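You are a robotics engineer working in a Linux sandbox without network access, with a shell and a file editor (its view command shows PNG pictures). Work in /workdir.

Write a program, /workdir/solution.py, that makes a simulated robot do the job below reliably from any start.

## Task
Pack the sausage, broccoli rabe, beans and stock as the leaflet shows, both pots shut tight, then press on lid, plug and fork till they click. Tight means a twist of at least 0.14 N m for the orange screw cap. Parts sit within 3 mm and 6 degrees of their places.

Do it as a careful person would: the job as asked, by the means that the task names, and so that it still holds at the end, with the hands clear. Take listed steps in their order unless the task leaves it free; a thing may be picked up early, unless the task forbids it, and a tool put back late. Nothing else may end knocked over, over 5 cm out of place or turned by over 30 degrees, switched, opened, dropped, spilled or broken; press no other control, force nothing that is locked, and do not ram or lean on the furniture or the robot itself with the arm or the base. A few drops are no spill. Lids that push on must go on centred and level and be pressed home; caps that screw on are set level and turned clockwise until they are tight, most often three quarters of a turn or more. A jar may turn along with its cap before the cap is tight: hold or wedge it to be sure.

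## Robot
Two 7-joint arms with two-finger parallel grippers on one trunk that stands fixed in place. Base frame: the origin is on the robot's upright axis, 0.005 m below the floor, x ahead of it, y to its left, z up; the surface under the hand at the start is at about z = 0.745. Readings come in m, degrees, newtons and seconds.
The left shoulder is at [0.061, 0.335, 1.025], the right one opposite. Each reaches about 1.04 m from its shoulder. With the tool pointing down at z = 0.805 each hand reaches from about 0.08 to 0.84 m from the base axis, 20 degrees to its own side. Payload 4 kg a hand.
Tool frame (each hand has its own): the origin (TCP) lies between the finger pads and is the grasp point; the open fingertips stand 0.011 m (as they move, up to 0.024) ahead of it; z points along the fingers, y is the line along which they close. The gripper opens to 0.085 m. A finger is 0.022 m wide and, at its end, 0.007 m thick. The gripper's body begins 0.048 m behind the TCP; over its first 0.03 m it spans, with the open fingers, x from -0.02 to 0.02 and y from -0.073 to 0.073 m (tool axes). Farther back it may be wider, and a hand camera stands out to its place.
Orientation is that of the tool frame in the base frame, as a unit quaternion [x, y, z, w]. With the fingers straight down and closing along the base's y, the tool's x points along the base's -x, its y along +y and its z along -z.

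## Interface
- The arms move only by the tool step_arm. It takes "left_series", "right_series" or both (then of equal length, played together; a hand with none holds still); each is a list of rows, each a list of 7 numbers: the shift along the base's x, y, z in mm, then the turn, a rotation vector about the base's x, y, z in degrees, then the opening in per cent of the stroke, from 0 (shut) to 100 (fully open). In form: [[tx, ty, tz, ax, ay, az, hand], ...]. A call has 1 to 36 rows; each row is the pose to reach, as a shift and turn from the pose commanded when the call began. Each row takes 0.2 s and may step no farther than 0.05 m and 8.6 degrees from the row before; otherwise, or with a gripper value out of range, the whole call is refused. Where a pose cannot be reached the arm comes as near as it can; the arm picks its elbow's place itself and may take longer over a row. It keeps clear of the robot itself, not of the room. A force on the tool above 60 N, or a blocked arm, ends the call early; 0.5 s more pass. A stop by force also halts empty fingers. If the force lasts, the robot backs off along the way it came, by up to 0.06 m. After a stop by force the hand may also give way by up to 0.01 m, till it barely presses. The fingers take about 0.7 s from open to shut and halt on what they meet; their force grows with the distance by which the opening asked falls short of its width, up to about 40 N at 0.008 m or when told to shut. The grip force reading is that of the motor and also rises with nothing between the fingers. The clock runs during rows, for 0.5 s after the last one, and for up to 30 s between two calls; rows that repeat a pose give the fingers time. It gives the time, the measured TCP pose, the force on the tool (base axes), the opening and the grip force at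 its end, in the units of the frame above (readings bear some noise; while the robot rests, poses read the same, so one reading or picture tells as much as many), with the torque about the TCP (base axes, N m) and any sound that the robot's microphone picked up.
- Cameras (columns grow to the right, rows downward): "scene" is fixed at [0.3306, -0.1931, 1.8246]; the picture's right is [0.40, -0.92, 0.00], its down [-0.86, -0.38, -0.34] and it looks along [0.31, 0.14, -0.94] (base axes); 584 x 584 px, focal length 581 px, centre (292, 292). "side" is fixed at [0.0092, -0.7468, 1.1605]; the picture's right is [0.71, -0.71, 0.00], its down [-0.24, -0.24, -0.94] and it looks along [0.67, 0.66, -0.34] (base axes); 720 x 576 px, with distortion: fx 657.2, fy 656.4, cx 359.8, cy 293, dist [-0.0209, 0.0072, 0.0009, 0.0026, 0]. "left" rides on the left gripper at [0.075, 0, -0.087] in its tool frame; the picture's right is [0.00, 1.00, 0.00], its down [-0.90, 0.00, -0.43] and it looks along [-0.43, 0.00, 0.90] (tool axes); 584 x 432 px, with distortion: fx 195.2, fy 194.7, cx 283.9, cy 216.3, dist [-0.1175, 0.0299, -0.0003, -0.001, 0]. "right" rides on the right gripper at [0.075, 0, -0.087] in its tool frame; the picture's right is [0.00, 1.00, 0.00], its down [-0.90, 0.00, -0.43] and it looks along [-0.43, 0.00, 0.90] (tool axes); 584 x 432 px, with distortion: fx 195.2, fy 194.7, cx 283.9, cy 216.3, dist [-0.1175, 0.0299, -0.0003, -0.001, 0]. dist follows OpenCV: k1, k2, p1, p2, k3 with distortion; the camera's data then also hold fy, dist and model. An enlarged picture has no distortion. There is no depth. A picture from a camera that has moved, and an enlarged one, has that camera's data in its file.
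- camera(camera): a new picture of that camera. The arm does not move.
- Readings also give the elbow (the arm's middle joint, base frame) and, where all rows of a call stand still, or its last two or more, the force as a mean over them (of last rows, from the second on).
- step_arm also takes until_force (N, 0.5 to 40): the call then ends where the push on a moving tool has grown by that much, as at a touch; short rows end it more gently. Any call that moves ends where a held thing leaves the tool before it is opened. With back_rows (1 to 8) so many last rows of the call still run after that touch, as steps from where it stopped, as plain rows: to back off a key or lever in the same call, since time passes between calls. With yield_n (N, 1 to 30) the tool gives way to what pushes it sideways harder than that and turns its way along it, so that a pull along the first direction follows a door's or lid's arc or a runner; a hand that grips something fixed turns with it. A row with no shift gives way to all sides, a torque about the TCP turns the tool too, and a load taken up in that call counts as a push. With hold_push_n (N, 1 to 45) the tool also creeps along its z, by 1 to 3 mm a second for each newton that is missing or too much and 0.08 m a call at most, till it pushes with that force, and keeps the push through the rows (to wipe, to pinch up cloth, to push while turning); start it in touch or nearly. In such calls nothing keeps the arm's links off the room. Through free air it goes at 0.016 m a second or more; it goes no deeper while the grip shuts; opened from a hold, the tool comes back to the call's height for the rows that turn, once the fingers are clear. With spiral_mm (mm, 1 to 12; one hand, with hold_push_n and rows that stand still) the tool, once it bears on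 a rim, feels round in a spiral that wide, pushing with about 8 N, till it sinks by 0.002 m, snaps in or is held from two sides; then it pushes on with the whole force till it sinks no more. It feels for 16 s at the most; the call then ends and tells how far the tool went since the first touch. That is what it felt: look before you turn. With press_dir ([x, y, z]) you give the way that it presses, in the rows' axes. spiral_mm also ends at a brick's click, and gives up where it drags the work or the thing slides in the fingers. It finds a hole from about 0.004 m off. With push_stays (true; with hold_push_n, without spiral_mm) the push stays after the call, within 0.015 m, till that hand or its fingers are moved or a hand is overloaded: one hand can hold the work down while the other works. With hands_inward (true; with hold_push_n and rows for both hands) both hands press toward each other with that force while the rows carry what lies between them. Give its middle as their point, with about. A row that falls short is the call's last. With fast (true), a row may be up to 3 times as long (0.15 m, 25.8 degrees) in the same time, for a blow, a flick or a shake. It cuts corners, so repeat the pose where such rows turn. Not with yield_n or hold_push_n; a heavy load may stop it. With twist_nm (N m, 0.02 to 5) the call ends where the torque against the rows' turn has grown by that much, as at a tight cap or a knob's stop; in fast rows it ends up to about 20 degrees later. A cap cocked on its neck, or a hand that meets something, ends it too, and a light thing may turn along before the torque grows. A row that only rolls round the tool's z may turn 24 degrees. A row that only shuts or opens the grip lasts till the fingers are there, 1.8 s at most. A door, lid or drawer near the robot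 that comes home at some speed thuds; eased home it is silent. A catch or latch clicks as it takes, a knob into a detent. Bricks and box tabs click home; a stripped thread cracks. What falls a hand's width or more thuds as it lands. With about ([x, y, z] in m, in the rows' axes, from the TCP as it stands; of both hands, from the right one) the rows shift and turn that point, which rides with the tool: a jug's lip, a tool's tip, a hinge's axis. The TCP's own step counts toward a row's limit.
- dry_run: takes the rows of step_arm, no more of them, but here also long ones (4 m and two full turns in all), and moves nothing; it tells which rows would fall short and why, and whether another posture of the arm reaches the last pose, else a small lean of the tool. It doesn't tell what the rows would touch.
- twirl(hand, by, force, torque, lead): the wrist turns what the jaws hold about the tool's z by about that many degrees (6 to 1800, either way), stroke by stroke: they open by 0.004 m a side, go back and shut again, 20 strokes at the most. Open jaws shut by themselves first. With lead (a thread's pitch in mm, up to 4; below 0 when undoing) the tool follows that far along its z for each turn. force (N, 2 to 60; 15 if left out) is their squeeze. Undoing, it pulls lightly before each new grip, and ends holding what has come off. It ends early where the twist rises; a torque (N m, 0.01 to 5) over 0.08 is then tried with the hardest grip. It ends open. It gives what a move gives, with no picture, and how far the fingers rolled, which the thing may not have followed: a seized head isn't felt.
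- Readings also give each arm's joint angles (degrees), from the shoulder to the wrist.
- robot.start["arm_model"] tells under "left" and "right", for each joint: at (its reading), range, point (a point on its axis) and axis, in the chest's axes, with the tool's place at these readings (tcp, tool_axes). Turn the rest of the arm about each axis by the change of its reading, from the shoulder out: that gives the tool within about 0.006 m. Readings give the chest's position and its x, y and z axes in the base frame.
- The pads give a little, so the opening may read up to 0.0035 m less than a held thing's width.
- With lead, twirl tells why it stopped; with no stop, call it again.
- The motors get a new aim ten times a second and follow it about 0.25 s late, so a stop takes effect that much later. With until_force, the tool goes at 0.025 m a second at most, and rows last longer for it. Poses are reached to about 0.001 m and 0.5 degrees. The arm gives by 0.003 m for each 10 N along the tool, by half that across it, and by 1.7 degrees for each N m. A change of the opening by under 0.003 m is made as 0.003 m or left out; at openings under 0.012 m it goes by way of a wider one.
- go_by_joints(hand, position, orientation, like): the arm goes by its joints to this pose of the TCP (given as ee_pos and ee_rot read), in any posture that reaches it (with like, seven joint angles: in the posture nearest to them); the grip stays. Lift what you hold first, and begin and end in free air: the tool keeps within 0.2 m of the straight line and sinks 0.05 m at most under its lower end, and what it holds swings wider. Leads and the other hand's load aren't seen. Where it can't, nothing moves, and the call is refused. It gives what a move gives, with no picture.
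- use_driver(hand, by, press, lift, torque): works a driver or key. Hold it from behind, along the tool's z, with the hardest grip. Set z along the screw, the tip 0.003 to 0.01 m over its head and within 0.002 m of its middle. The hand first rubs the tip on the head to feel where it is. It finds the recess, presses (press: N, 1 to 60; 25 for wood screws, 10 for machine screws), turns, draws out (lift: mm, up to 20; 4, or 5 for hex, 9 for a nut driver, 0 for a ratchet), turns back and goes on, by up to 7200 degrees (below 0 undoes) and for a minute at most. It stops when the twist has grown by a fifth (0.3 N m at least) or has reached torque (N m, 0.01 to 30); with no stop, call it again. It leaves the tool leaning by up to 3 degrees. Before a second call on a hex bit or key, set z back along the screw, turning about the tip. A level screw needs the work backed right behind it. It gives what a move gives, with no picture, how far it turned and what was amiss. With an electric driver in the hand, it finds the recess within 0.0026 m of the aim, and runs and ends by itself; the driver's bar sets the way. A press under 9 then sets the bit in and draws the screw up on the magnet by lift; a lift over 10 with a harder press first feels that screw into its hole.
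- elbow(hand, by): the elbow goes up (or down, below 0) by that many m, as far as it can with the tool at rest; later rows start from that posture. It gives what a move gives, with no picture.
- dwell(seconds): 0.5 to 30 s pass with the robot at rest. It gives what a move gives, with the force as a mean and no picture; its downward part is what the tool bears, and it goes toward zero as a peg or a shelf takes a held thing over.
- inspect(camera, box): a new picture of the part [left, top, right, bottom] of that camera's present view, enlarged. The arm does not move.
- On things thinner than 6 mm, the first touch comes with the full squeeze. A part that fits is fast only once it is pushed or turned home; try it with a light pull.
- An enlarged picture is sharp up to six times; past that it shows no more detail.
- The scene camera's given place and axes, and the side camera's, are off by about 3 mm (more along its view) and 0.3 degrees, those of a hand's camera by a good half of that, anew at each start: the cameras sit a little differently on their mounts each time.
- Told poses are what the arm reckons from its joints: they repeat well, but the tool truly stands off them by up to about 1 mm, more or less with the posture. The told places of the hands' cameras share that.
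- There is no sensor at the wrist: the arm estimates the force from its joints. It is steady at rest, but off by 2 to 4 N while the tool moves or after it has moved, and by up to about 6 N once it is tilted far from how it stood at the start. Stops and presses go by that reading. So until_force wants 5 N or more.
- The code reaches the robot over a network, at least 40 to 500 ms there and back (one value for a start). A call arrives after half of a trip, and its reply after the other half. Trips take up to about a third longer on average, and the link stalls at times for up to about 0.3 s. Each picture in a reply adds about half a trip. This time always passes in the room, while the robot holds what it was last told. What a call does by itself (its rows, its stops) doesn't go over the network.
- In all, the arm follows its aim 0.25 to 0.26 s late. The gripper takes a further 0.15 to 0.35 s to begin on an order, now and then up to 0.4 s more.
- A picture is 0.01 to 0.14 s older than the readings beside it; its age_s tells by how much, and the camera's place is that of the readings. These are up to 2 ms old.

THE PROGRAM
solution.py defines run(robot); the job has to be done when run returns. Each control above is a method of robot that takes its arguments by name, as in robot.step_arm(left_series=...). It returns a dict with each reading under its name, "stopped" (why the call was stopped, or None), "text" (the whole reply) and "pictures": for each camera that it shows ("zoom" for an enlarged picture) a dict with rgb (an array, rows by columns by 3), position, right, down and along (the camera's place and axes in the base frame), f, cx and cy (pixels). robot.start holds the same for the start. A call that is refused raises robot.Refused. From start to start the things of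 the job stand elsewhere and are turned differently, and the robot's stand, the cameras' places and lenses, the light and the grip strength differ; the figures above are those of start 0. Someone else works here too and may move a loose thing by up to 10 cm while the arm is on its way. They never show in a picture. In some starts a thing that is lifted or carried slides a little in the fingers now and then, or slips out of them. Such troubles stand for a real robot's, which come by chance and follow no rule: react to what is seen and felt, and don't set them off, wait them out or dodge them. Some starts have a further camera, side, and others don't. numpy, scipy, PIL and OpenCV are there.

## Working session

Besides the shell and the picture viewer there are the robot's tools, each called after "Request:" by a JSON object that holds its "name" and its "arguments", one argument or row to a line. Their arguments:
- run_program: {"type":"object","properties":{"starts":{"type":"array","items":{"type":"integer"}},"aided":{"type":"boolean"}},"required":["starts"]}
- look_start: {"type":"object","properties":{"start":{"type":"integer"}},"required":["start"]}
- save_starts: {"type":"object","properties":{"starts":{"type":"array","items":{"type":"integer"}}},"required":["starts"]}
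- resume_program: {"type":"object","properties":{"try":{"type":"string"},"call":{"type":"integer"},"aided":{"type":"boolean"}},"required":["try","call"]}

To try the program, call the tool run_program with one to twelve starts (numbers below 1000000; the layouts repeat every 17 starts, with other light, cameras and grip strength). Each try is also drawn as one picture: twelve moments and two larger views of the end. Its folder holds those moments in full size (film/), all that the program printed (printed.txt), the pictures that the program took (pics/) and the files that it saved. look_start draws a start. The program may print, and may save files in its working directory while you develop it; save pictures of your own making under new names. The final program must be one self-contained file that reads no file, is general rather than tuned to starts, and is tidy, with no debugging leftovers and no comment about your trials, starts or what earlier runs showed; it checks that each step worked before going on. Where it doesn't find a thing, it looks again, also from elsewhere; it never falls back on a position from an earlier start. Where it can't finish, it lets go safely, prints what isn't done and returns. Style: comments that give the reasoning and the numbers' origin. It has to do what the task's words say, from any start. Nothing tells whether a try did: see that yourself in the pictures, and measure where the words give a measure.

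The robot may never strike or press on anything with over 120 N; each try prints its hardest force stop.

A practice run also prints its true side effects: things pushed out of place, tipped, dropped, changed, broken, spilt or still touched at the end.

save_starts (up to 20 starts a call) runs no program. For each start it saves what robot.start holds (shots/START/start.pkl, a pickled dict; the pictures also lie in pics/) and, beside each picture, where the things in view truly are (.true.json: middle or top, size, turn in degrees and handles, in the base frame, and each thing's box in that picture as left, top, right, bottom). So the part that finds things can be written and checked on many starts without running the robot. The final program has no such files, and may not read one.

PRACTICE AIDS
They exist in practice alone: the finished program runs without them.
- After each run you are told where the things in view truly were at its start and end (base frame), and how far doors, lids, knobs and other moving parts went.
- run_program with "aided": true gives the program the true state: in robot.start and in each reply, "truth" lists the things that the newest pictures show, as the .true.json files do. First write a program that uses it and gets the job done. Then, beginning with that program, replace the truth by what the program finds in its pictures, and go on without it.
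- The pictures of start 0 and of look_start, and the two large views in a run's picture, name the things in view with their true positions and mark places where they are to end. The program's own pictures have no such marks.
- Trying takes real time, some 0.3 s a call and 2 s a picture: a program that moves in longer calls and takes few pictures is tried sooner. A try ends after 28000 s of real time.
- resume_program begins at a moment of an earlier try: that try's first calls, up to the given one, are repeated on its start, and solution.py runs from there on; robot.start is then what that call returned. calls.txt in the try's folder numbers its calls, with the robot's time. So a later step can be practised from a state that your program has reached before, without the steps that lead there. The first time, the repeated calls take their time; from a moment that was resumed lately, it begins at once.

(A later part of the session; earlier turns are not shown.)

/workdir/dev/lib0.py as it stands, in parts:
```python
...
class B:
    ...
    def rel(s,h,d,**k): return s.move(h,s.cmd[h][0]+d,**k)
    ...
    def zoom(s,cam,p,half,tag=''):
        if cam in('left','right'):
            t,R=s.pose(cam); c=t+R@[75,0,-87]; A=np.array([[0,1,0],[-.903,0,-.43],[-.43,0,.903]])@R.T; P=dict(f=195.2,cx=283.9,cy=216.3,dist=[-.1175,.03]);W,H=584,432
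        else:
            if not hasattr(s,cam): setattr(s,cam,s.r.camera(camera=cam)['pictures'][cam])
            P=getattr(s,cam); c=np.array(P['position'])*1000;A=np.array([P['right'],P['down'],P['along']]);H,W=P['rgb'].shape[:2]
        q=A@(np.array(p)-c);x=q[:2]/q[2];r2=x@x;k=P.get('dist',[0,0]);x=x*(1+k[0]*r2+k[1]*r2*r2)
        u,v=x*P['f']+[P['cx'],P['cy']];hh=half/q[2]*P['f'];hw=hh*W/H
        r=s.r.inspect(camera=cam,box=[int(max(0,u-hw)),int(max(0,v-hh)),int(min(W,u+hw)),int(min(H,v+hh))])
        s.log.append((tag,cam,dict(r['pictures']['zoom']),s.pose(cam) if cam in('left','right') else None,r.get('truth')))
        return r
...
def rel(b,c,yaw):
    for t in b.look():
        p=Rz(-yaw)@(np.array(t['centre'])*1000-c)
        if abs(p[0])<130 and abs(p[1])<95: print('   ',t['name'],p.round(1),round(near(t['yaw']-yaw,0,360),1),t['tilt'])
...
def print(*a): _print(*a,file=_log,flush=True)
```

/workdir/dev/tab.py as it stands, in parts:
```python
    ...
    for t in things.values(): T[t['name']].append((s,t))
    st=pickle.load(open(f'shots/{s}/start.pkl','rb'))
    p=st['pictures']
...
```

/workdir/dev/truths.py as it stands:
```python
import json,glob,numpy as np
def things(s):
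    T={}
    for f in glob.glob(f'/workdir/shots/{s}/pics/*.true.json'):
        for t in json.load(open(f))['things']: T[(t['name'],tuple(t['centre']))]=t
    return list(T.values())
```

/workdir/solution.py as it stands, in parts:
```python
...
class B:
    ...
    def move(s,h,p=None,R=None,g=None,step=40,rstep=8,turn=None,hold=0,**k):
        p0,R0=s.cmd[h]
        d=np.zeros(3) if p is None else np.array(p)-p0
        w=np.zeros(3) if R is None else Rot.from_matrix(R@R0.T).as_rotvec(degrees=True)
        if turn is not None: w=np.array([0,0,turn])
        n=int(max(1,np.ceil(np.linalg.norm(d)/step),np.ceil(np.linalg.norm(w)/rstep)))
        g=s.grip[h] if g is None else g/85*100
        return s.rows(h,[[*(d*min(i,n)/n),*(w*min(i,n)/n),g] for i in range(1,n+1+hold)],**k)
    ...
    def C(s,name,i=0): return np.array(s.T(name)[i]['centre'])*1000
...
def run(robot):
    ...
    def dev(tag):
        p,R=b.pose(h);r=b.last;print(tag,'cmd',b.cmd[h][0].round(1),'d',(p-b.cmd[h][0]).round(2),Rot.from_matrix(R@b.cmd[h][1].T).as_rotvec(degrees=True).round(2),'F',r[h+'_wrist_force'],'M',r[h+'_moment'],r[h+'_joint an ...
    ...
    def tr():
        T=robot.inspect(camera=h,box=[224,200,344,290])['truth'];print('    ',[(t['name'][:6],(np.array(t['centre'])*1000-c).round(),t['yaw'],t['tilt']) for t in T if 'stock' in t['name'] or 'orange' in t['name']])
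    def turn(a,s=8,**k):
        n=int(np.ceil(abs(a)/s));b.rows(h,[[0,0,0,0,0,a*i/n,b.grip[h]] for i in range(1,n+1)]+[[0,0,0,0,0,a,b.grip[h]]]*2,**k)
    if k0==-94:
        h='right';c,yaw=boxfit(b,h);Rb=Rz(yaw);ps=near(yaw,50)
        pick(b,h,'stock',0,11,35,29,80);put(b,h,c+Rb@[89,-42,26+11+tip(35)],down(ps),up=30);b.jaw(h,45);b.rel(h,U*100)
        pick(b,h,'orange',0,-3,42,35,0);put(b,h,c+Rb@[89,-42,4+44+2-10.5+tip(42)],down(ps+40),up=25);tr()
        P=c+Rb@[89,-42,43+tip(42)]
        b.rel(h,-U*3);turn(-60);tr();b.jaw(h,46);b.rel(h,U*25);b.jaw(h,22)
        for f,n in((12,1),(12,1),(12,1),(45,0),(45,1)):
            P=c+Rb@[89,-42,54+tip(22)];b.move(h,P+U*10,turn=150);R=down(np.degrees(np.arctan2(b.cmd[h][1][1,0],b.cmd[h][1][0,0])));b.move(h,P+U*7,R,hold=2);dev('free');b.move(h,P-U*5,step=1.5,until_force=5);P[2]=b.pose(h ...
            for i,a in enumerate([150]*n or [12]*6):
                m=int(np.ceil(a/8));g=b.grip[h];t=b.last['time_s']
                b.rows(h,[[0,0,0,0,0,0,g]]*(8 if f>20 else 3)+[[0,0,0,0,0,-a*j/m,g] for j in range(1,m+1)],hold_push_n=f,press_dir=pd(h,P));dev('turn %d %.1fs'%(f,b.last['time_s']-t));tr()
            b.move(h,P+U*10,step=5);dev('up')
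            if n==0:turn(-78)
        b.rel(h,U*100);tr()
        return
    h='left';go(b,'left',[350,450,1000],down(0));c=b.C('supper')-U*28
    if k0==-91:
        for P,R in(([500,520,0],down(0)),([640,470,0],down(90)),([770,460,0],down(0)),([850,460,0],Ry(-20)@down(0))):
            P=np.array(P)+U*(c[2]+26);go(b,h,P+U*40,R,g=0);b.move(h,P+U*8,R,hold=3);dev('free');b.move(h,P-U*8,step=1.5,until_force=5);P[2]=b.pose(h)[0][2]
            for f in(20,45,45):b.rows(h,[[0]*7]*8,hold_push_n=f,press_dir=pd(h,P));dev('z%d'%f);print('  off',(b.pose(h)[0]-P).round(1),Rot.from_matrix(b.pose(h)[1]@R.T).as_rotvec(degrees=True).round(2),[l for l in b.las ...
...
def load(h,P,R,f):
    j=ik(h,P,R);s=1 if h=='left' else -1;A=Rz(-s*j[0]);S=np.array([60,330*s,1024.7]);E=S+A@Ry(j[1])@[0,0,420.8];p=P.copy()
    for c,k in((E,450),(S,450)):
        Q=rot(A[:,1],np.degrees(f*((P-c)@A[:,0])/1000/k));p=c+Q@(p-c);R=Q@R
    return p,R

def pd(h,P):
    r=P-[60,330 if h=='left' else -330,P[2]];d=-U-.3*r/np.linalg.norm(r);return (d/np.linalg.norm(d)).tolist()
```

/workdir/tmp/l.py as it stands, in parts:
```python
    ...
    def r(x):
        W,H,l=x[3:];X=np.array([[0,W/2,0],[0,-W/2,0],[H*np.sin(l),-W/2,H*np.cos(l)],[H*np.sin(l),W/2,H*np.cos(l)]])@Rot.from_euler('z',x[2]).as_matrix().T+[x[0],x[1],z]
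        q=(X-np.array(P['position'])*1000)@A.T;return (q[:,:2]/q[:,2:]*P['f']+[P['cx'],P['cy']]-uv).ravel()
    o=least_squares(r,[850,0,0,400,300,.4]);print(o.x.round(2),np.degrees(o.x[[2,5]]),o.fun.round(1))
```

```bash
cd /workdir && grep -E '^(z|  off)' runs/015_start1/log.txt | sed -E 's/ +/ /g; s/cmd.*F \[/F [/; s/\[-?[0-9.]+(, -?[0-9.]+){6}\]//' | paste - - | cut -c1-400
```

```text
z20 F [-2.0, 0.4, 21.0] M [-0.24, 0.36, 0.09]  0.0 []	 off [-0.4 -0.3 0. ] [ 0.34 -0.34 -0.11] ['time_s: 28.2', "left joints allow a turn about the tool's z of: [200.0, -250.0]"]
z45 F [-3.9, -1.1, 49.2] M [-0.3, 0.72, 0.2]  0.0 []	 off [-0.5 -0.4 0. ] [ 0.69 -0.57 -0.11] ['time_s: 30.4', "left joints allow a turn about the tool's z of: [210.0, -250.0]"]
z45 F [-4.6, -0.8, 47.7] M [-0.28, 0.72, 0.19]  0.0 []	 off [-0.5 -0.4 -0.1] [ 0.57 -0.46 -0.11] ['time_s: 32.6', "left joints allow a turn about the tool's z of: [210.0, -250.0]"]
z still F [-4.6, -0.8, 47.6] M [-0.29, 0.72, 0.19]  0.0 []	 off [-0.5 -0.4 -0.1]
z up40 F [-1.3, 0.1, 0.7] M [0.01, -0.2, 0.11]  0.0 []	 off [-7.7 -3.4 12.8]
z20 F [-3.3, 1.9, 22.4] M [-0.43, 0.06, 0.11]  0.0 []	 off [-0.6 -0.1 -0.1] [-0. -0.49 -0.08] ['time_s: 50.1', "left joints allow a turn about the tool's z of: [290.0, -130.0]"]
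z45 F [-6.9, 1.1, 48.9] M [-0.5, 0.22, 0.09]  0.0 []	 off [-0.8 0.1 -0.1] [ 0.08 -1.38 -0.16] ['time_s: 52.3', "left joints allow a turn about the tool's z of: [290.0, -130.0]"]
z45 F [-6.9, 1.1, 48.9] M [-0.5, 0.24, 0.09]  0.0 []	 off [-0.8 0.1 -0.1] [ 0.08 -1.38 -0.16] ['time_s: 54.5', "left joints allow a turn about the tool's z of: [290.0, -130.0]"]
z still F [-7.0, 1.1, 48.9] M [-0.51, 0.21, 0.09]  0.0 []	 off [-0.8 0.1 -0.1]
z up40 F [-1.6, 2.9, -1.9] M [-0.37, -0.13, -0.01]  0.0 []	 off [-10.4 -2. 4.8]
z20 F [-0.3, 1.2, 20.7] M [-0.23, 0.19, 0.13]  0.0 []	 off [-0.4 0. 0.1] [ 0.34 -0.8 0. ] ['time_s: 71.7', "left joints allow a turn about the tool's z of: [170.0, -190.0]"]
z45 F [-2.3, 0.8, 4.6] M [-0.21, -0.16, 0.17]  0.0 stopped in row 8 (left hand): the arm was blocked (hand on something outside); the commanded pose is now the measured one []	 off [-0.2 0.6 0.3] [ 0.57 -1.72 0. ] ['time_s: 74.4', "left joints allow a turn about the tool's z of: [170.0, -190.0]", 'stops so far: 1', 'stopped in row 8 (left hand): the arm was blocked (hand on something outside); the
z45 F [-2.2, 0.8, 4.0] M [-0.27, 0.16, 0.18]  0.0 stopped in row 8 (left hand): the arm was blocked (hand on something outside); the commanded pose is now the measured one []	 off [-0.9 1.2 0.7] [ 1.03 -3.21 0. ] ['time_s: 77.1', "left joints allow a turn about the tool's z of: [170.0, -200.0]", 'stops so far: 2', 'stopped in row 8 (left hand): the arm was blocked (hand on something outside); the 
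z still F [-2.4, 0.9, 3.9] M [-0.29, 0.16, 0.16]  0.0 []	 off [-0.7 1.2 0.7]
z up40 F [-1.4, 0.8, 0.4] M [-0.1, -0.09, 0.04]  0.0 []	 off [-0.3 0.9 39. ]
z20 F [-5.8, -0.9, 21.8] M [-0.04, 0.14, 0.2]  0.0 []	 off [-0.6 -0.1 0. ] [ 0.11 -1.2 0.02] ['time_s: 91.7', "left joints allow a turn about the tool's z of: [180.0, -210.0]", 'stops so far: 2']
z45 F [-2.7, -2.4, 3.8] M [0.19, -0.06, 0.16]  0.0 stopped in row 8 (left hand): the arm was blocked (hand on something outside); the commanded pose is now the measured one []	 off [-0.4 0.5 0.1] [ 0.36 -2.73 -0.05] ['time_s: 94.4', "left joints allow a turn about the tool's z of: [180.0, -210.0]", 'stops so far: 3', 'stopped in row 8 (left hand): the arm was blocked (hand on something outside); t
z45 F [-2.9, -1.5, 2.6] M [0.09, -0.32, 0.13]  0.0 stopped in row 8 (left hand): the arm was blocked (hand on something outside); the commanded pose is now the measured one []	 off [-0.2 0.6 0. ] [ 0.81 -5.41 0.03] ['time_s: 97.1', "left joints allow a turn about the tool's z of: [190.0, -210.0]", 'stops so far: 4', 'stopped in row 8 (left hand): the arm was blocked (hand on something outside); th
z still F [-2.3, -1.0, 3.6] M [0.05, -0.33, 0.09]  0.0 []	 off [-0.1 0.7 -0.1]
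z up40 F [-1.8, -1.0, -1.0] M [0.06, -0.26, -0.05]  0.0 []	 off [-0.6 0.4 38. ]
```

```bash
cd /workdir && python3 - <<'E'
s=open('solution.py').read()
a=s.index("            for i,a in enumerate([150]*n");b=s.index("            b.move(h,P+U*10,step=5)")
s=s[:a]+'''            b.move(h,P+np.array(pd(h,P))*f/1.5,step=5,hold=2);dev('load')
            for i,a in enumerate([150]*n or [12]*6):
                turn(-a);dev('turn %d'%f);tr()
            b.move(h,P,step=5)
'''+s[b:]
open('solution.py','w').write(s)
E
```

```text
(no output)
```

Request:
{"name": "run_program", "arguments": {
  "starts": [3],
  "aided": true
}}

```text
start 3: the program ran to its end; ended at 179 s after 99 calls; force stops 0; side effects: none; picture: runs/016_start3/film.png
truly, at the start (base frame, m): supper box middle [0.607, 0.002, 0.773], turned -94.0 degrees; divider middle [0.419, 0.044, 0.773], turned -9.0 degrees; divider middle [0.459, 0.038, 0.773], turned -9.0 degrees; browned sausage middle [0.405, -0.342, 0.758], turned 127.0 degrees; broccoli rabe bundle middle [0.406, -0.199, 0.763], turned 54.0 degrees; browned sausage middle [0.545, -0.193, 0.77], turned 150.0 degrees; broccoli rabe bundle middle [0.707, -0.29, 0.759], turned -146.0 degrees; browned sausage middle [0.627, -0.255, 0.77], turned -90.0 degrees; broccoli rabe bundle middle [0.485, -0.291, 0.771], turned -90.0 degrees; white bean pot middle [0.35, -0.102, 0.763], turned 7.0 degrees; chicken stock pot middle [0.458, -0.101, 0.767], turned 158.0 degrees; green pot lid middle [0.361, -0.183, 0.753], turned -110.0 degrees; orange screw cap middle [0.391, -0.382, 0.753], turned -115.0 degrees; box lid middle [0.557, 0.281, 0.762], turned 89.0 degrees; vent plug middle [0.38, 0.38, 0.755], turned 131.0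 degrees; travel fork middle [0.387, 0.281, 0.752], turned 80.0 degrees
truly, at the end (base frame, m): supper box middle [0.607, 0.003, 0.773], turned -94.0 degrees; divider middle [0.419, 0.044, 0.773], turned -9.0 degrees; divider middle [0.459, 0.038, 0.773], turned -9.0 degrees; browned sausage middle [0.412, -0.336, 0.758], turned 127.0 degrees; broccoli rabe bundle middle [0.406, -0.199, 0.763], turned 54.0 degrees; browned sausage middle [0.545, -0.193, 0.77], turned 150.0 degrees; broccoli rabe bundle middle [0.707, -0.29, 0.759], turned -146.0 degrees; browned sausage middle [0.627, -0.255, 0.77], turned -90.0 degrees; broccoli rabe bundle middle [0.485, -0.291, 0.771], turned -90.0 degrees; white bean pot middle [0.35, -0.102, 0.763], turned 7.0 degrees; chicken stock pot middle [0.559, -0.084, 0.771], turned -43.0 degrees; green pot lid middle [0.361, -0.183, 0.753], turned -110.0 degrees; orange screw cap middle [0.559, -0.084, 0.79], turned 74.0 degrees; box lid middle [0.557, 0.281, 0.762], turned 89.0 degrees; vent plug middle [0.38, 0.38, 0.755], turned 131.0 degrees; travel fork middle [0.387, 0.281, 0.752], turned 80.0 degrees
```

```bash
cd /workdir && python3 - <<'E'
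import re
o=''
for l in open('runs/016_start3/log.txt'):
    if l.startswith(('turn','load','free')):
        F=re.search(r'F (\[.*?\]) M (\[.*?\])',l);d=re.search(r'd \[.*?\] \[(.*?)\]',l).group(1);o=l.split('cmd')[0]+' F'+F.group(1)+' M %s r %s '%(F.group(2),d)+l.strip().split('] ')[-1]
        if not l.startswith('turn'):print(o)
    elif 'chicke\'' in l:
        y=[float(x) for x in re.findall(r'\), (-?[0-9.]+), \d+\)',l)];print(o,y,(y[0]-y[1])%360,re.findall(r'array\((.*?)\)',l)[1])
E
```

```text
 [164.0, 11.0] 153.0 [-49., -86.,  49.]
 [150.0, -49.0] 199.0 [-47., -85.,  49.]
free  F[0.2, 0.3, 0.1] M [-0.2, 0.15, 0.12] r 0.11 0.04 0.15 0.0221  []
load  F[1.8, 1.9, 10.5] M [-0.49, 0.19, -0.03] r  0.18 -0.55 -0.   0.0221  []
turn 12  F[1.7, 0.3, 6.8] M [0.02, 0.08, -0.12] r -0.02 -0.39  0.19 0.0221  [] [147.0, 162.0] 345.0 [-49., -86.,  47.]
free  F[0.1, 1.3, -0.3] M [-0.26, -0.04, -0.04] r  0.25 -0.04 -0.14 0.0221  []
load  F[-1.4, -1.2, 12.4] M [-0.12, -0.04, -0.11] r -0.04 -0.25  0.51 0.0221  []
turn 12  F[-2.3, 1.7, 9.1] M [-0.52, -0.01, -0.01] r  0.3  -0.    0.27 0.0221  [] [146.0, 12.0] 134.0 [-49., -85.,  46.]
free  F[0.3, 0.4, 0.7] M [-0.18, -0.01, -0.09] r -0.47 -0.03  0.14 0.0221  []
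load  F[1.2, 1.4, 12.2] M [-0.08, 0.16, -0.15] r  0.29 -0.51  0.   0.0224  []
turn 12  F[-0.3, 1.1, 9.4] M [-0.3, -0.05, -0.06] r -0.21 -0.39  0.12 0.0224  [] [82.0, -138.0] 220.0 [-48., -86.,  45.]
free  F[0.9, 0.9, -1.6] M [-0.16, 0.04, -0.04] r -0.04 -0.25  0.   0.0221  []
load  F[-3.3, 0.2, 43.2] M [-0.62, 0.32, -0.14] r  0.5  -1.16  0.36 0.0199  []
turn 45  F[-0.8, -0.8, 41.7] M [-0.42, 0.25, 0.01] r  0.61 -1.17  0.48 0.0188  [] [81.0, -150.0] 231.0 [-49., -85.,  45.]
turn 45  F[-2.2, -2.2, 41.8] M [-0.21, 0.13, 0.03] r  0.38 -1.25  0.51 0.0188  [] [78.0, -162.0] 240.0 [-48., -86.,  45.]
turn 45  F[-1.9, -3.4, 41.3] M [-0.04, 0.28, 0.01] r  0.6  -1.42  0.45 0.0188  [] [69.0, -173.0] 242.0 [-48., -86.,  45.]
turn 45  F[-1.7, -2.7, 42.2] M [-0.35, 0.41, -0.08] r  0.82 -1.3   0.29 0.0193  [] [57.0, 174.0] 243.0 [-48., -86.,  45.]
turn 45  F[-1.0, -3.0, 41.8] M [0.08, 0.43, -0.01] r  0.68 -1.39  0.57 0.0193  [] [45.0, 163.0] 242.0 [-48., -85.,  45.]
turn 45  F[-3.4, -3.5, 41.2] M [-0.04, 0.25, 0.02] r  0.97 -1.61  0.22 0.0196  [] [33.0, 150.0] 243.0 [-48., -84.,  45.]
free  F[-0.4, 0.8, 1.2] M [-0.32, -0.05, -0.06] r  0.04  0.25 -0.14 0.0216  []
load  F[0.3, -0.3, 40.7] M [-0.61, 0.42, 0.0] r  0.21 -1.38  0.   0.0291  []
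turn 45  F[-0.5, 0.2, 2.7] M [-0.1, -0.01, -0.09] r 0. 0. 0. 0.0221 stopped in row 11 (right hand): the held thing left the tool; the commanded pose is now the measured one [] [-43.0, 74.0] 243.0 [-48., -85.,  45.]
turn 45  F[-0.5, 0.2, 2.7] M [-0.1, -0.01, -0.09] r 0. 0. 0. 0.0221 stopped in row 11 (right hand): the held thing left the tool; the commanded pose is now the measured one [] [-43.0, 74.0] 243.0 [-48., -86.,  45.]
```

```bash
cd /workdir
df -h /workdir | tail -1; cat > tmp/c.py <<'E'
import sys;sys.path.insert(0,'dev')
from truths import *
import pickle,cv2,collections
from scipy.spatial.transform import Rotation as Rot
st=pickle.load(open('shots/1/start.pkl','rb'));print([k for k in st if not k.startswith(('left','right'))],[j['range'] for j in st['arm_model']['left']['joints']] if 'joints' in st['arm_model']['left'] else st['arm_model']['left']);print([l for l in st['text'].split('\n') if not l.startswith(('left','right'))])
S=collections.defaultdict(list)
g=lambda a,b,z:np.array([(x,y,z) for x in np.linspace(*a,7) for y in np.linspace(*b,5)])
PT={'divider':g((0,0),(-70,70),22),'travel fork':g((-60,10),(-3,3),6),'browned sausage':g((-35,35),(-6,6),10),'orange screw cap':g((-10,10),(-10,10),7),'box lid':g((-110,110),(85,87),-4),'white bean pot':g((-14,14),(-14,14),10),'green pot lid':g((-15,15),(-15,15),7),'vent plug':g((-2,2),(-2,2),5),'supper box':g((-90,90),(-60,60),-22),'chicken stock pot':g((-8,8),(-8,8),8),'broccoli rabe bundle':g((-10,10),(-10,10),12),'plate':g((-100,100),(15,70),-4)}
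for s in range(17):
    st=pickle.load(open(f'shots/{s}/start.pkl','rb'))
    for cam in('scene','left','right'):
        P=st['pictures'][cam];im=cv2.GaussianBlur(P['rgb'].astype(np.float32),(0,0),.7);L=np.log(im+8);a=L[...,0]-L[...,1];b=L[...,2]-L[...,1]
        m=(b-a>.08)&(b>-.02)&(im[...,1]>50)&(a>-.35);ref=np.median(L[m],0);S['table'+cam[:1].replace('r','l')].append([ref[0]-ref[1],ref[2]-ref[1],ref[1]])
        if cam=='scene' and 'dist' in P: print(s,P['dist'],P.get('model'),end=';')
        for t in json.load(open(f'shots/{s}/pics/000_{cam}.true.json'))['things']:
          for n in [t['name']]+['plate']*(t['name']=='box lid'):
            X=PT[n]@Rot.from_euler('z',t['yaw'],degrees=True).as_matrix().T/1000+t['centre'];q=(X-P['position'])@np.array([P['right'],P['down'],P['along']]).T
            if q[:,2].min()<.05:continue
            uv=cv2.projectPoints(q,np.zeros(3),np.zeros(3),np.array([[P['f'],0,P['cx']],[0,P.get('fy',P['f']),P['cy']],[0,0,1]]),np.array(P.get('dist',[0]*5),float))[0][:,0].astype(int)
            if cam=='scene' or uv.min()<0 or (uv.max(0)>=im.shape[1::-1]).any():continue
            c=np.median(L[uv[:,1],uv[:,0]]-ref,0);S[n].append([c[0]-c[1],c[2]-c[1],c[1]])
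print()
for n,v in S.items(): print('%-22s'%n,len(v),*[np.percentile(np.array(v)[:,i],[10,25,50,75,90]).round(2) for i in range(3)])
E
python3 tmp/c.py
```

```text
/dev/vda        252G  1.7G   80G   3% /
['stopped', 'text', 'time_s', 'chest position', 'chest axes', 'pictures', 'arm_model'] {'at': [-24.05, 32.35, -59.62, 88.39, 28.42, 75.62, 141.19], 'range': [[-175.0, 175.0], [-126.0, 126.0], [-175.0, 175.0], [2.0, 145.0], [-175.0, 175.0], [-117.0, 117.0], [-175.0, 175.0]], 'point': [[0.06, 0.33, -0.1284], [0.0578, 0.3349, 0.0], [0.158, 0.3866, 0.1777], [0.2579, 0.4276, 0.3584], [0.4123, 0.2962, 0.3099], [0.4922, 0.2317, 0.2838], [0.4923, 0.2314, 0.1163]], 'axis': [[0.0, 0.0, -1.0], [-0.4075, 0.9132, 0.0], [0.4886, 0.2181, 0.8448], [0.4595, 0.7588, -0.4616], [0.7552, -0.6073, -0.2467], [0.6266, 0.7793, -0.0004], [0.0011, -0.0014, -1.0]], 'slides': [False, False, False, False, False, False, False], 'tcp': [0.4925, 0.2312, -0.0257], 'tool_axes': [[-1.0, -0.0001, -0.0011], [-0.0001, 1.0, -0.0014], [0.0011, -0.0014, -1.0]]}
['time_s: 0.0', 'chest position: [0.0, -0.0001, 1.0248]', 'chest axes: [[1.0, -0.0002, 0.0], [0.0002, 1.0, 0.0], [0.0, 0.0, 1.0]]']

tables                 17 [-0.11 -0.1  -0.08 -0.07 -0.06] [-0.    0.01  0.02  0.03  0.04] [4.69 4.72 4.75 4.81 4.85]
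tablel                 34 [-0.13 -0.11 -0.09 -0.08 -0.07] [-0.    0.01  0.03  0.04  0.07] [4.7  4.76 4.85 4.93 5.  ]
supper box             33 [0.16 0.17 0.18 0.19 0.21] [-0.18 -0.17 -0.16 -0.16 -0.15] [0.15 0.35 0.38 0.45 0.47]
divider                61 [-0.31 -0.23 -0.18 -0.1  -0.01] [-0.18 -0.14 -0.1  -0.08 -0.06] [-0.21 -0.14 -0.08 -0.01  0.03]
browned sausage        101 [0.3  0.45 0.51 0.55 0.57] [-0.48 -0.45 -0.38 -0.33 -0.25] [-0.54 -0.36 -0.28 -0.19 -0.1 ]
broccoli rabe bundle   100 [-0.05 -0.04 -0.01  0.03  0.15] [-0.64 -0.6  -0.57 -0.51 -0.4 ] [-0.71 -0.56 -0.48 -0.39 -0.33]
white bean pot         33 [0.22 0.24 0.24 0.26 0.28] [-0.32 -0.31 -0.3  -0.29 -0.27] [0.09 0.14 0.19 0.23 0.24]
chicken stock pot      33 [0.31 0.36 0.38 0.39 0.41] [-1.23 -1.17 -1.05 -0.97 -0.83] [0.23 0.27 0.31 0.34 0.41]
green pot lid          33 [-0.33 -0.32 -0.27 -0.25 -0.22] [-0.8  -0.79 -0.71 -0.67 -0.64] [-0.    0.07  0.12  0.17  0.21]
orange screw cap       30 [0.59 0.65 0.69 0.73 0.75] [-1.02 -0.89 -0.8  -0.72 -0.67] [-0.15 -0.06  0.01  0.06  0.19]
box lid                26 [-0.45 -0.4  -0.3  -0.19 -0.08] [-0.1  -0.09 -0.07 -0.04 -0.02] [-0.14 -0.11 -0.04  0.03  0.06]
plate                  27 [0.08 0.1  0.11 0.11 0.16] [-0.1  -0.09 -0.08 -0.06 -0.06] [-0.06  0.    0.07  0.11  0.15]
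vent plug              28 [0.87 0.93 1.   1.06 1.09] [-0.2  -0.19 -0.17 -0.15 -0.13] [-0.65 -0.59 -0.48 -0.37 -0.32]
travel fork            23 [0.08 0.11 0.12 0.13 0.19] [-0.09 -0.08 -0.07 -0.06 -0.05] [-0.53 -0.5  -0.46 -0.41 -0.34]
```

```bash
mkdir -p /workdir/src && cd /workdir && cat > src/10_geometry.py <<'E'
"""Pack the supper box as its leaflet shows.

Order: dividers, sausages, broccoli rabe, both pots, the pots' lids, then the box lid, plug and
fork. Every part goes the same way: it is found by colour and shape, its outline is fitted in
close pictures of a hand camera, a grip is planned that suits both its spot and its place, it is
measured again in the fingers, set down by feel, and looked at once the fingers are off it.

Units are millimetres, degrees and newtons. A pose is a 4 x 4 matrix.
"""
import itertools
from dataclasses import dataclass
from functools import cached_property, lru_cache

import cv2
import numpy as np
from scipy.spatial.transform import Rotation


class Setback(Exception):
    """A step did not go as planned; it may be tried again after a fresh look."""


# ------------------------------------------------------------------------------------ geometry

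inv = np.linalg.inv
norm = np.linalg.norm


def shift(x=0.0, y=0.0, z=0.0):
    pose = np.eye(4)
    pose[:3, 3] = x, y, z
    return pose


def turn(x=0.0, y=0.0, z=0.0):
    """The pose that turns by this rotation vector."""
    pose = np.eye(4)
    pose[:3, :3] = cv2.Rodrigues(np.radians(np.array([x, y, z], float)))[0]
    return pose


def apply(pose, points):
    return np.asarray(points, float) @ pose[:3, :3].T + pose[:3, 3]


def moved(pose, by):
    """The pose shifted by by[:3] and turned about its own origin by by[3:], in base axes."""
    out = turn(*by[3:]) @ pose
    out[:3, 3] = pose[:3, 3] + by[:3]
    return out


def between(start, end):
    """The shift and turn that take one pose to another: the inverse of moved."""
    spin = Rotation.from_matrix(end[:3, :3] @ start[:3, :3].T).as_rotvec(degrees=True)
    return np.r_[end[:3, 3] - start[:3, 3], spin]


def apart(one, other):
    """The distance between two poses as seen from above."""
    return norm(one[:2, 3] - other[:2, 3])


def wrap(angle, period=360):
    return (angle + period / 2) % period - period / 2


def heading(vector):
    return np.degrees(np.arctan2(vector[1], vector[0]))


def lean(axis):
    """The level rotation vector that tips the vertical onto this axis."""
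    across = np.array([-axis[1], axis[0], 0.0])
    return across / max(norm(across), 1e-9) * np.degrees(np.arctan2(norm(across), axis[2]))


def tilt(pose):
    return norm(lean(pose[:3, 2]))


def levelled(pose):
    return moved(pose, np.r_[0, 0, 0, -lean(pose[:3, 2])])


def grid(xs, ys, zs):
    return np.array(list(itertools.product(xs, ys, zs)), float)


def rings(*levels, at=(0, 0), count=64):
    """Points round the z axis, one circle for each (radius, height)."""
    angle = np.linspace(0, 2 * np.pi, count, endpoint=False)
    return np.vstack([np.c_[at[0] + radius * np.cos(angle), at[1] + radius * np.sin(angle),
                            np.full(count, height)] for radius, height in levels])


def slab(half_x, half_y, corner, *heights):
    """Points round a rectangle with rounded corners, at each height."""
    circles = rings(*[(corner, height) for height in heights], count=12)
    return np.vstack([circles + [x * (half_x - corner), y * (half_y - corner), 0]
                      for x in (-1, 1) for y in (-1, 1)])


def block(xs, ys, zs, corner=0.0):
    """A solid: middle, half sizes and the radius of its upright edges."""
    ends = np.array([xs, ys, zs], float)
    return np.r_[ends.mean(1), np.ptp(ends, axis=1) / 2, corner]


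def drum(radius, zs, at=(0, 0)):
    return block(at[0] + np.array([-radius, radius]), at[1] + np.array([-radius, radius]), zs,
                 radius)


def distance(points, solids):
    """From each point to the nearest of the solids; below zero inside one."""
    solids = np.asarray(solids)
    corner = solids[:, 6]
    beyond = np.abs(points[:, None] - solids[:, :3]) - solids[:, 3:6]

    def joined(a, b):
        return np.hypot(np.maximum(a, 0), np.maximum(b, 0)) + np.minimum(np.maximum(a, b), 0)

    level = joined(beyond[..., 0] + corner, beyond[..., 1] + corner) - corner
    return joined(level, beyond[..., 2]).min(1)
E
cat > src/30_arm.py <<'E'
# ---------------------------------------------------------------------------------------- arms

DOWN = turn(x=180)          # fingers straight down, camera toward +x
STROKE = 85.0
PAD_HALF = 11.0             # half a finger's width
PAD_THICK = 7.5
WRIST = 309.6               # from the wrist's centre to the TCP, by the arm model
SPAN = (252.0, 729.0)       # shoulder to wrist with the elbow just inside its range of 2..145
TWIST_LIMIT = 160.0         # the last joint stops at 175
BEND_LIMIT = 108.0          # the wrist bends to 117
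UPPER_ARM, FOREARM = 420.8, 314.3


def tip_ahead(gap):
    """How far the fingertips stand ahead of the TCP: they swing on 57.5 mm links, from 11 mm
    when open to 24 mm when shut."""
    return np.sqrt(57.5 ** 2 - (gap / 2 - 5.7) ** 2) - 33.0


def hand_pieces(gap):
    """The corners of the gripper's convex pieces in the tool frame, as its camera shows them:
    a pad, its narrower back, and the knuckle that flares out from 38 mm above the tip."""
    tip, inner = tip_ahead(gap), gap / 2
    finger = [grid((-PAD_HALF, PAD_HALF), (inner, inner + PAD_THICK), (tip, tip - 37.5)),
              grid((-7.5, 7.5), (inner + PAD_THICK, inner + 13.3), (tip - 6.5, tip - 38)),
              np.vstack([grid((-13.5, 13.5), (inner + 2, inner + 13.3), [tip - 38]),
                         grid((-13.5, 13.5), (inner + 2, inner + 31.5), [tip - 48])]),
              np.vstack([grid((-20, 20), (inner + 2, inner + 31.5), [tip - 48]),
                         grid((-20, 20), (5, max(63, inner + 31.5)), [-80])])]
    return finger + [piece * [1, -1, 1] for piece in finger] + [
        grid((-20, 20), (-40, 40), (-48, -80))]


@lru_cache(maxsize=None)
def hand_points(gap):
    """Points on the hand for clearance checks: close enough on the fingers that no rib of the
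    box fits between two of them, sparser on the palm, the wrist and the camera."""
    points = []
    for piece in hand_pieces(gap):
        for a, b in itertools.combinations(range(8), 2):
            if a ^ b in (1, 2, 4):
                low = min(piece[a, 2], piece[b, 2]) > tip_ahead(gap) - 49
                count = int(norm(piece[a] - piece[b]) / (3.5 if low else 12)) + 2
                points.append(np.linspace(piece[a], piece[b], count))
    camera = grid((-23, 0, 23), (-23, 0, 23), (2, -26))
    points += [rings((40, -78), (48, -130), (48, -190), (48, -250), count=10),
               apply(shift(75, 0, -87) @ turn(y=-25.5), camera)]
    return np.unique(np.vstack(points).round(2), axis=0)


class Arm:
    """One arm. It keeps the commanded pose, because rows count from that and not from the
    measured one."""

    def __init__(self, robot, side):
        self.robot, self.side = robot, side
        self.reading = robot.start
        self.aim, self.opening = self.pose, min(self.gap, STROKE)
        self.clicks = 0
        outward = 1 if side == "left" else -1
        self.shoulder = np.array([60.0, 330.0 * outward, 1024.7])
        # Beside the trunk the arm hides nothing of the table from the scene camera.
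        self.home = shift(250, 650 * outward, 1000) @ turn(z=60 * outward) @ DOWN

    def read(self, name):
        return np.array(self.reading[f"{self.side}_{name}"], float)

    @property
    def pose(self):
        pose = shift(*self.read("ee_pos") * 1000)
        pose[:3, :3] = Rotation.from_quat(self.read("ee_rot")).as_matrix()
        return pose

    @property
    def gap(self):
        return float(self.read("finger_gap")) * 1000

    @property
    def force(self):
        return self.read("wrist_force")

    def polar(self, pose):
        """Azimuth, radius and height about the shoulder, then the tool's lean and its twist
        against the azimuth. The twist is near enough the last joint's angle."""
        offset = pose[:2, 3] - self.shoulder[:2]
        local = turn(z=-heading(offset)) @ pose @ DOWN
        tipped = lean(local[:3, 2])
        twist = heading((turn(*-tipped) @ local)[:3, 0])
        return np.r_[heading(offset), norm(offset), pose[2, 3], tipped[:2], twist]

    def from_polar(self, azimuth, radius, height, lean_x, lean_y, twist):
        return (shift(*self.shoulder[:2]) @ turn(z=azimuth) @ shift(radius, 0, height)
                @ turn(lean_x, lean_y) @ turn(z=twist) @ DOWN)

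    def wrist(self, pose):
        return pose[:3, 3] - WRIST * pose[:3, 2] - self.shoulder

    def reaches(self, pose, rise=0.0, spare=0.0):
        """Whether the pose, and the one that much above it, can be had with the elbow up."""
        wrist = self.wrist(pose)
        span = norm(wrist)
        if not all(SPAN[0] + spare < s < SPAN[1] - spare
                   for s in (span, norm(wrist + [0, 0, rise]))):
            return False
        along = wrist / span
        up = np.array([0, 0, 1.0]) - along[2] * along
        cos = (FOREARM ** 2 + span ** 2 - UPPER_ARM ** 2) / (2 * FOREARM * span)
        forearm = cos * along - np.sqrt(1 - cos ** 2) * up / norm(up)
        return (forearm @ pose[:3, 2] > np.cos(np.radians(BEND_LIMIT))
                and abs(self.polar(pose)[5]) < TWIST_LIMIT - spare)

    def within_reach(self, pose):
        """The pose, drawn level toward the shoulder or away from it as far as the arm needs."""
        wrist = self.wrist(pose)
        span = np.clip(norm(wrist), SPAN[0] + 2, SPAN[1] - 2)
        level = np.sqrt(span ** 2 - wrist[2] ** 2)
        return shift(*wrist[:2] * (level / norm(wrist[:2]) - 1)) @ pose

    def note(self, reply):
        self.reading = reply
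        sounds = [line for line in reply["text"].splitlines() if line.startswith("heard")]
        self.clicks += any("snap" in line or "click" in line for line in sounds)
        short = bool(reply["stopped"]) or "out of reach" in reply["text"]
        if short:
            self.aim = self.pose
        return not short

    def follow(self, poses, **guards):
        """Goes through the poses, one row each. False if it was stopped on the way."""
        for first in range(0, len(poses), 24):      # keeps a call's turn under half a circle
            some = poses[first:first + 24]
            rows = [[*map(float, between(self.aim, pose)), float(self.opening / STROKE * 100)]
                    for pose in some]
            reply = self.robot.step_arm(**{f"{self.side}_series": rows}, **guards)
            self.aim = some[-1]
            if not self.note(reply):
                return False
        return True

    def line(self, goal, step=15.0, rest=1, **guards):
        """Goes straight to the goal and rests there for some rows, as the arm follows late."""
        way = between(self.aim, goal)
        count = int(max(norm(way[:3]) / step, norm(way[3:]) / 7)) + 1
        poses = [moved(self.aim, way * (row + 1) / count) for row in range(count)]
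        return self.follow(poses + [goal] * rest, **guards)

    def travel(self, goal, height, step=40.0):
        """Up to the height, round the shoulder and down to the goal. Going by azimuth and twist
        keeps the last joint off its stop; starting and ending softly keeps open pots calm."""
        start, end = self.polar(self.aim), self.polar(goal)
        corners = np.array([start, start, end, end])
        corners[1:3, 2] = np.maximum(corners[1:3, 2], height)
        poses = []
        for a, b in zip(corners, corners[1:]):
            way = b - a
            length = norm([np.radians(way[0]) * max(a[1], b[1]), way[1], way[2]])
            angle = abs(way[0] + way[5]) + norm(way[3:5]) + abs(way[0]) * np.radians(
                max(norm(a[3:5]), norm(b[3:5])))
            if length > 0.5 or angle > 0.2:
                count = int(max(length / step, angle / 6.5)) + 1
                speed = np.convolve(np.ones(count), np.ones(3))
                poses += [self.within_reach(self.from_polar(*(a + way * share)))
                          for share in np.cumsum(speed) / speed.sum()]
        return self.follow(poses + [goal] * 2)

    def jaws(self, gap):
        """Sets the opening and waits for the fingers, which may begin up to 0.75 s late."""
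        if abs(gap - self.opening) < 0.1:
            return
        self.opening = gap
        self.follow([self.aim] * 3)
        for _ in range(4):
            before = self.gap
            if abs(before - gap) < 1:
                break
            self.follow([self.aim])
            if abs(self.gap - before) < 0.4:
                break

    def raise_elbow(self):
        """Turning the tool lets the elbow sink sideways; the reach checks assume it is up."""
        if abs(self.read("joint angles")[2]) > 20:
            self.note(self.robot.elbow(hand=self.side, by=0.3))

    def park(self):
        if norm(between(self.aim, self.home)) > 1:
            self.travel(self.home, self.home[2, 3])
            self.raise_elbow()
E
cat > src/40_view.py <<'E'
# ------------------------------------------------------------------------------------- cameras

def camera_pose(picture):
    pose = shift(*np.array(picture["position"], float) * 1000)
    pose[:3, :3] = np.array([picture["right"], picture["down"], picture["along"]], float).T
    return pose


def project(picture, pose, points):
    """Where points fall in a picture; those behind the lens land far outside it."""
    x, y, depth = apply(inv(pose), points).T
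    x, y = x / np.maximum(depth, 1e-3), y / np.maximum(depth, 1e-3)
    if picture.get("dist") is not None:
        k1, k2, p1, p2, k3 = picture["dist"]
        r2 = np.minimum(x * x + y * y, 9.0)
        radial = 1 + r2 * (k1 + r2 * (k2 + r2 * k3))
        x, y = (x * radial + 2 * p1 * x * y + p2 * (r2 + 2 * x * x),
                y * radial + 2 * p2 * x * y + p1 * (r2 + 2 * y * y))
    pixels = np.c_[x * picture["f"] + picture["cx"],
                   y * picture.get("fy", picture["f"]) + picture["cy"]]
    return np.clip(pixels - 0.5, -2e4, 2e4)


def sample(image, pixels):
    return cv2.remap(image, np.float32(pixels), None, cv2.INTER_LINEAR,
                     borderMode=cv2.BORDER_REPLICATE)


class View:
    """A picture with the place of its camera."""

    def __init__(self, camera, picture, pose, covers):
        self.camera, self.picture, self.pose = camera, picture, pose
        self.eye = pose[:3, 3]
        self.rgb = cv2.GaussianBlur(np.asarray(picture["rgb"], np.float32), (0, 0), 0.8)
        self.size = np.array(self.rgb.shape[1::-1])
        self.covered = cv2.dilate(self.paint(covers), np.ones((5, 5), np.uint8))

    def pixels(self, points):
        return project(self.picture, self.pose, points)

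    def paint(self, pieces):
        """A mask of the convex pieces."""
        mask = np.zeros(self.rgb.shape[:2], np.uint8)
        for piece in pieces:
            cv2.fillConvexPoly(mask, cv2.convexHull(np.int32(self.pixels(piece).round())), 1)
        return mask

    def under(self, mask, pixels):
        column, row = np.clip(pixels.round(), 0, self.size - 1).astype(int).T
        return mask[row, column] > 0

    def shows(self, pixels):
        inside = ((pixels > 2) & (pixels < self.size - 3)).all(1)
        return inside & ~self.under(self.covered, pixels)


class Camera:
    """The scene camera, or the one on an arm's hand."""

    def __init__(self, robot, name, arm=None):
        self.robot, self.name, self.arm = robot, name, arm
        self.lens = robot.start["pictures"][name]
        self.mount = inv(self.carrier) @ camera_pose(self.lens)
        self.offset = np.zeros(3)       # of the true place from the told one, in carrier axes
        self.table_colour = None

    @property
    def carrier(self):
        return self.arm.pose if self.arm else np.eye(4)

    def look(self, points=None, margin=0.0):
        """A new picture; with points, one enlarged round them."""
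        if points is None:
            picture = self.robot.camera(camera=self.name)["pictures"][self.name]
        else:
            pose = self.carrier @ self.mount
            size = np.array(np.shape(self.lens["rgb"])[1::-1])
            pixels = np.clip(project(self.lens, pose, points), 0, size)
            border = 2 * margin * self.lens["f"] / norm(points.mean(0) - pose[:3, 3])
            share = np.clip(((np.ptp(pixels, axis=0) + border) / size).max(), 1 / 6, 1)
            corner = np.clip((pixels.min(0) + pixels.max(0) - share * size) / 2,
                             0, (1 - share) * size)
            box = [int(edge) for edge in (*corner, *(corner + share * size))]
            picture = self.robot.inspect(camera=self.name, box=box)["pictures"]["zoom"]
        covers = [apply(self.carrier, piece) for piece in hand_pieces(self.arm.gap)
                  ] if self.arm else []
        pose = shift(*self.carrier[:3, :3] @ self.offset) @ camera_pose(picture)
        return View(self, picture, pose, covers)
E
cat > dev/spy.py <<'E'
# ---- development wrapper
import pickle as _pk, time as _time, traceback as _tb, builtins as _bi
_log=open('log.txt','w')
def LOG(*a): _bi.print('%5.0f'%_Spy.t,*[np.round(x,1).tolist() if isinstance(x,np.ndarray) else round(float(x),2) if isinstance(x,(float,np.floating)) else x for x in a],file=_log,flush=True)
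class _Spy:
    t=0;truth=None;me=None
    def __init__(s,r): s.r=r;s.start=r.start;s.Refused=r.Refused;s.n=0;s.last=r.start;s.f=open('spy.pkl','wb');_Spy.me=s;s.tag=''
    def __getattr__(s,name):
        def call(**k):
            try: o=getattr(s.r,name)(**k)
            except s.r.Refused as e: LOG('REFUSED',name,str(e)[:200]);raise
            s.n+=1
            if 'left_ee_pos' in o:
                s.last=o;_Spy.t=o['time_s']
                x=[l.split('; the commanded')[0] for l in o['text'].split('\n') if not l.startswith(('left_','right_','chest','time_s','stops so')) and 'joints allow' not in l and 'as much as was asked' not in l and l]
                if x: LOG('   #%d'%s.n,name,x)
            _pk.dump(dict(n=s.n,name=name,tag=s.tag,args=k,text=o['text'],truth=o.get('truth'),pics={c:{a:b for a,b in p.items() if a!='rgb'} for c,p in (o.get('pictures') or {}).items()},reading={a:b for a,b in s.last.items() if a.startswith(('left_','right_','time'))}),s.f);s.f.flush()
            if o.get('truth') and o.get('pictures'): _Spy.truth=o['truth']
            return o
        return call
_run=run
def run(robot):
    try: _run(_Spy(robot))
    except Exception: LOG('CRASH',_tb.format_exc())
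    LOG('cpu',_time.process_time())
E
cat > dev/collect.py <<'E'
def run(robot):
    A={s:Arm(robot,s) for s in('left','right')};C={s:Camera(robot,s,A[s]) for s in A};S=Camera(robot,'scene')
    for a in A.values(): LOG(a.polar(a.aim),a.read('joint angles'));a.park();LOG('park',between(a.aim,a.pose),a.read('joint angles'))
    robot.tag='scene';S.look();T=_Spy.truth;LOG(len(T));box=[t for t in T if 'supper' in t['name']][0];z=box['centre'][2]*1000-28;rng=np.random.default_rng(int(z+box['yaw']))
    def over(a,p,h,tw):
        q=a.polar(shift(*p[:2],z+h)@DOWN);q[5]=tw
        for l in(0,-10,10,-20,-30,-40,-50):
            q[4]=l
            if a.reaches(a.from_polar(*q)):break
        return a.within_reach(a.from_polar(*q))
    for s,a in A.items():
        mine=[t for t in T if t is box or min(A,key=lambda k:norm(np.array(t['centre'][:2])*1000-A[k].shoulder[:2]))==s];seen=set();tw=0
        for t in mine:
            if t['name'] in seen and not t['tilt']:continue
            seen.add(t['name']);p=np.array(t['centre'])*1000;sz=np.array(t['size'])*500
            pts=apply(shift(*p)@turn(z=t['yaw']),grid(*[(-x,x) for x in sz]))
            a.travel(over(a,p,170,tw),z+170);a.raise_elbow();LOG(t['name'],between(a.aim,a.pose),a.read('joint angles'))
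            robot.tag='wide '+t['name'];C[s].look(rings((160 if t is box else 130,z),at=p[:2]))
            tw=rng.uniform(-100,100) if t is not box else 0;a.travel(over(a,p,max(p[2]-z+65,95 if sz[2]>20 else 0)+20*(t is box),tw),z+120)
            robot.tag='near '+t['name'];C[s].look(pts,10)
            if t is box:
                a.travel(over(a,p,130,wrap(t['yaw']-a.polar(a.aim)[0],180))@shift(60),z+120)
                for g in(85,30,60):
                    a.jaws(g);robot.tag='finger';C[s].look(apply(a.pose,np.vstack(hand_pieces(a.gap)[0:5:4])),4)
        a.park()
E
cat src/10*.py src/30*.py src/40*.py dev/collect.py dev/spy.py > solution.py; python3 -c "
import pickle
for s in range(17):
    st=pickle.load(open(f'/workdir/shots/{s}/start.pkl','rb'));print(s,[[int(st[h+'_joint angles'][i]) for i in(2,6)]+[round(x,2) for x in st[h+'_ee_pos']] for h in('left','right')],st['pictures']['scene']['rgb'].shape[:2],st['pictures']['left']['rgb'].shape[:2],int(st['pictures']['left']['f']))"
```

```text
0 [[-29, 141, 0.54, 0.08, 1.03], [57, -142, 0.53, -0.46, 1.05]] (584, 584) (432, 584) 195
1 [[-59, 141, 0.49, 0.23, 1.0], [-42, 141, 0.52, -0.16, 0.99]] (584, 584) (432, 584) 195
2 [[-46, 147, 0.49, 0.23, 0.99], [-66, 137, 0.49, -0.23, 1.01]] (584, 584) (432, 584) 195
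3 [[0, 136, 0.38, 0.03, 1.01], [79, 146, 0.41, -0.35, 1.08]] (584, 584) (432, 584) 195
4 [[54, -150, 0.45, 0.43, 1.1], [47, -137, 0.49, -0.53, 1.05]] (584, 584) (432, 584) 195
5 [[-35, 144, 0.52, 0.15, 1.0], [-39, 143, 0.43, -0.15, 1.07]] (584, 584) (432, 584) 195
6 [[36, -162, 0.52, 0.37, 1.04], [-34, 141, 0.53, -0.11, 1.02]] (584, 584) (432, 584) 195
7 [[-49, 147, 0.49, 0.23, 1.01], [-42, 144, 0.43, -0.16, 1.09]] (584, 584) (432, 584) 195
8 [[-20, 145, 0.44, 0.12, 1.06], [64, -138, 0.5, -0.44, 1.01]] (584, 584) (432, 584) 195
9 [[-57, 144, 0.5, 0.22, 1.06], [-41, 143, 0.52, -0.16, 1.01]] (584, 584) (432, 584) 195
10 [[-39, 145, 0.43, 0.16, 1.08], [-75, 143, 0.47, -0.27, 1.08]] (584, 584) (432, 584) 195
11 [[-47, 149, 0.49, 0.24, 1.0], [-37, 142, 0.44, -0.14, 1.08]] (584, 584) (432, 584) 195
12 [[-58, 139, 0.42, 0.18, 1.07], [-50, 143, 0.51, -0.19, 1.04]] (584, 584) (432, 584) 195
13 [[-77, 142, 0.46, 0.29, 1.04], [-63, 139, 0.5, -0.22, 1.03]] (584, 584) (432, 584) 195
14 [[-6, 135, 0.37, 0.04, 1.03], [71, -144, 0.49, -0.41, 1.08]] (584, 584) (432, 584) 195
15 [[-75, 141, 0.46, 0.28, 1.03], [-64, 137, 0.5, -0.22, 1.01]] (584, 584) (432, 584) 195
16 [[-29, 163, 0.47, 0.27, 1.06], [-41, 152, 0.41, -0.21, 1.08]] (584, 584) (432, 584) 195
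```

```bash
cd /workdir && python3 - <<'E'
s=open('src/30_arm.py').read()
s=s.replace('''        outward = 1 if side == "left" else -1
''','''        self.outward = outward = 1 if side == "left" else -1
''')
s=s.replace('''        corners = np.array([start, start, end, end])
''','''        if abs(start[5]) > 140 and start[5] * self.outward * self.read("joint angles")[6] > 0:
            start[5] -= 360 * np.sign(start[5])     # the joint is wound the other way round
        corners = np.array([start, start, end, end])
''')
open('src/30_arm.py','w').write(s)
E
cat src/10*.py src/30*.py src/40*.py dev/collect.py dev/spy.py > solution.py
```

```text
(no output)
```

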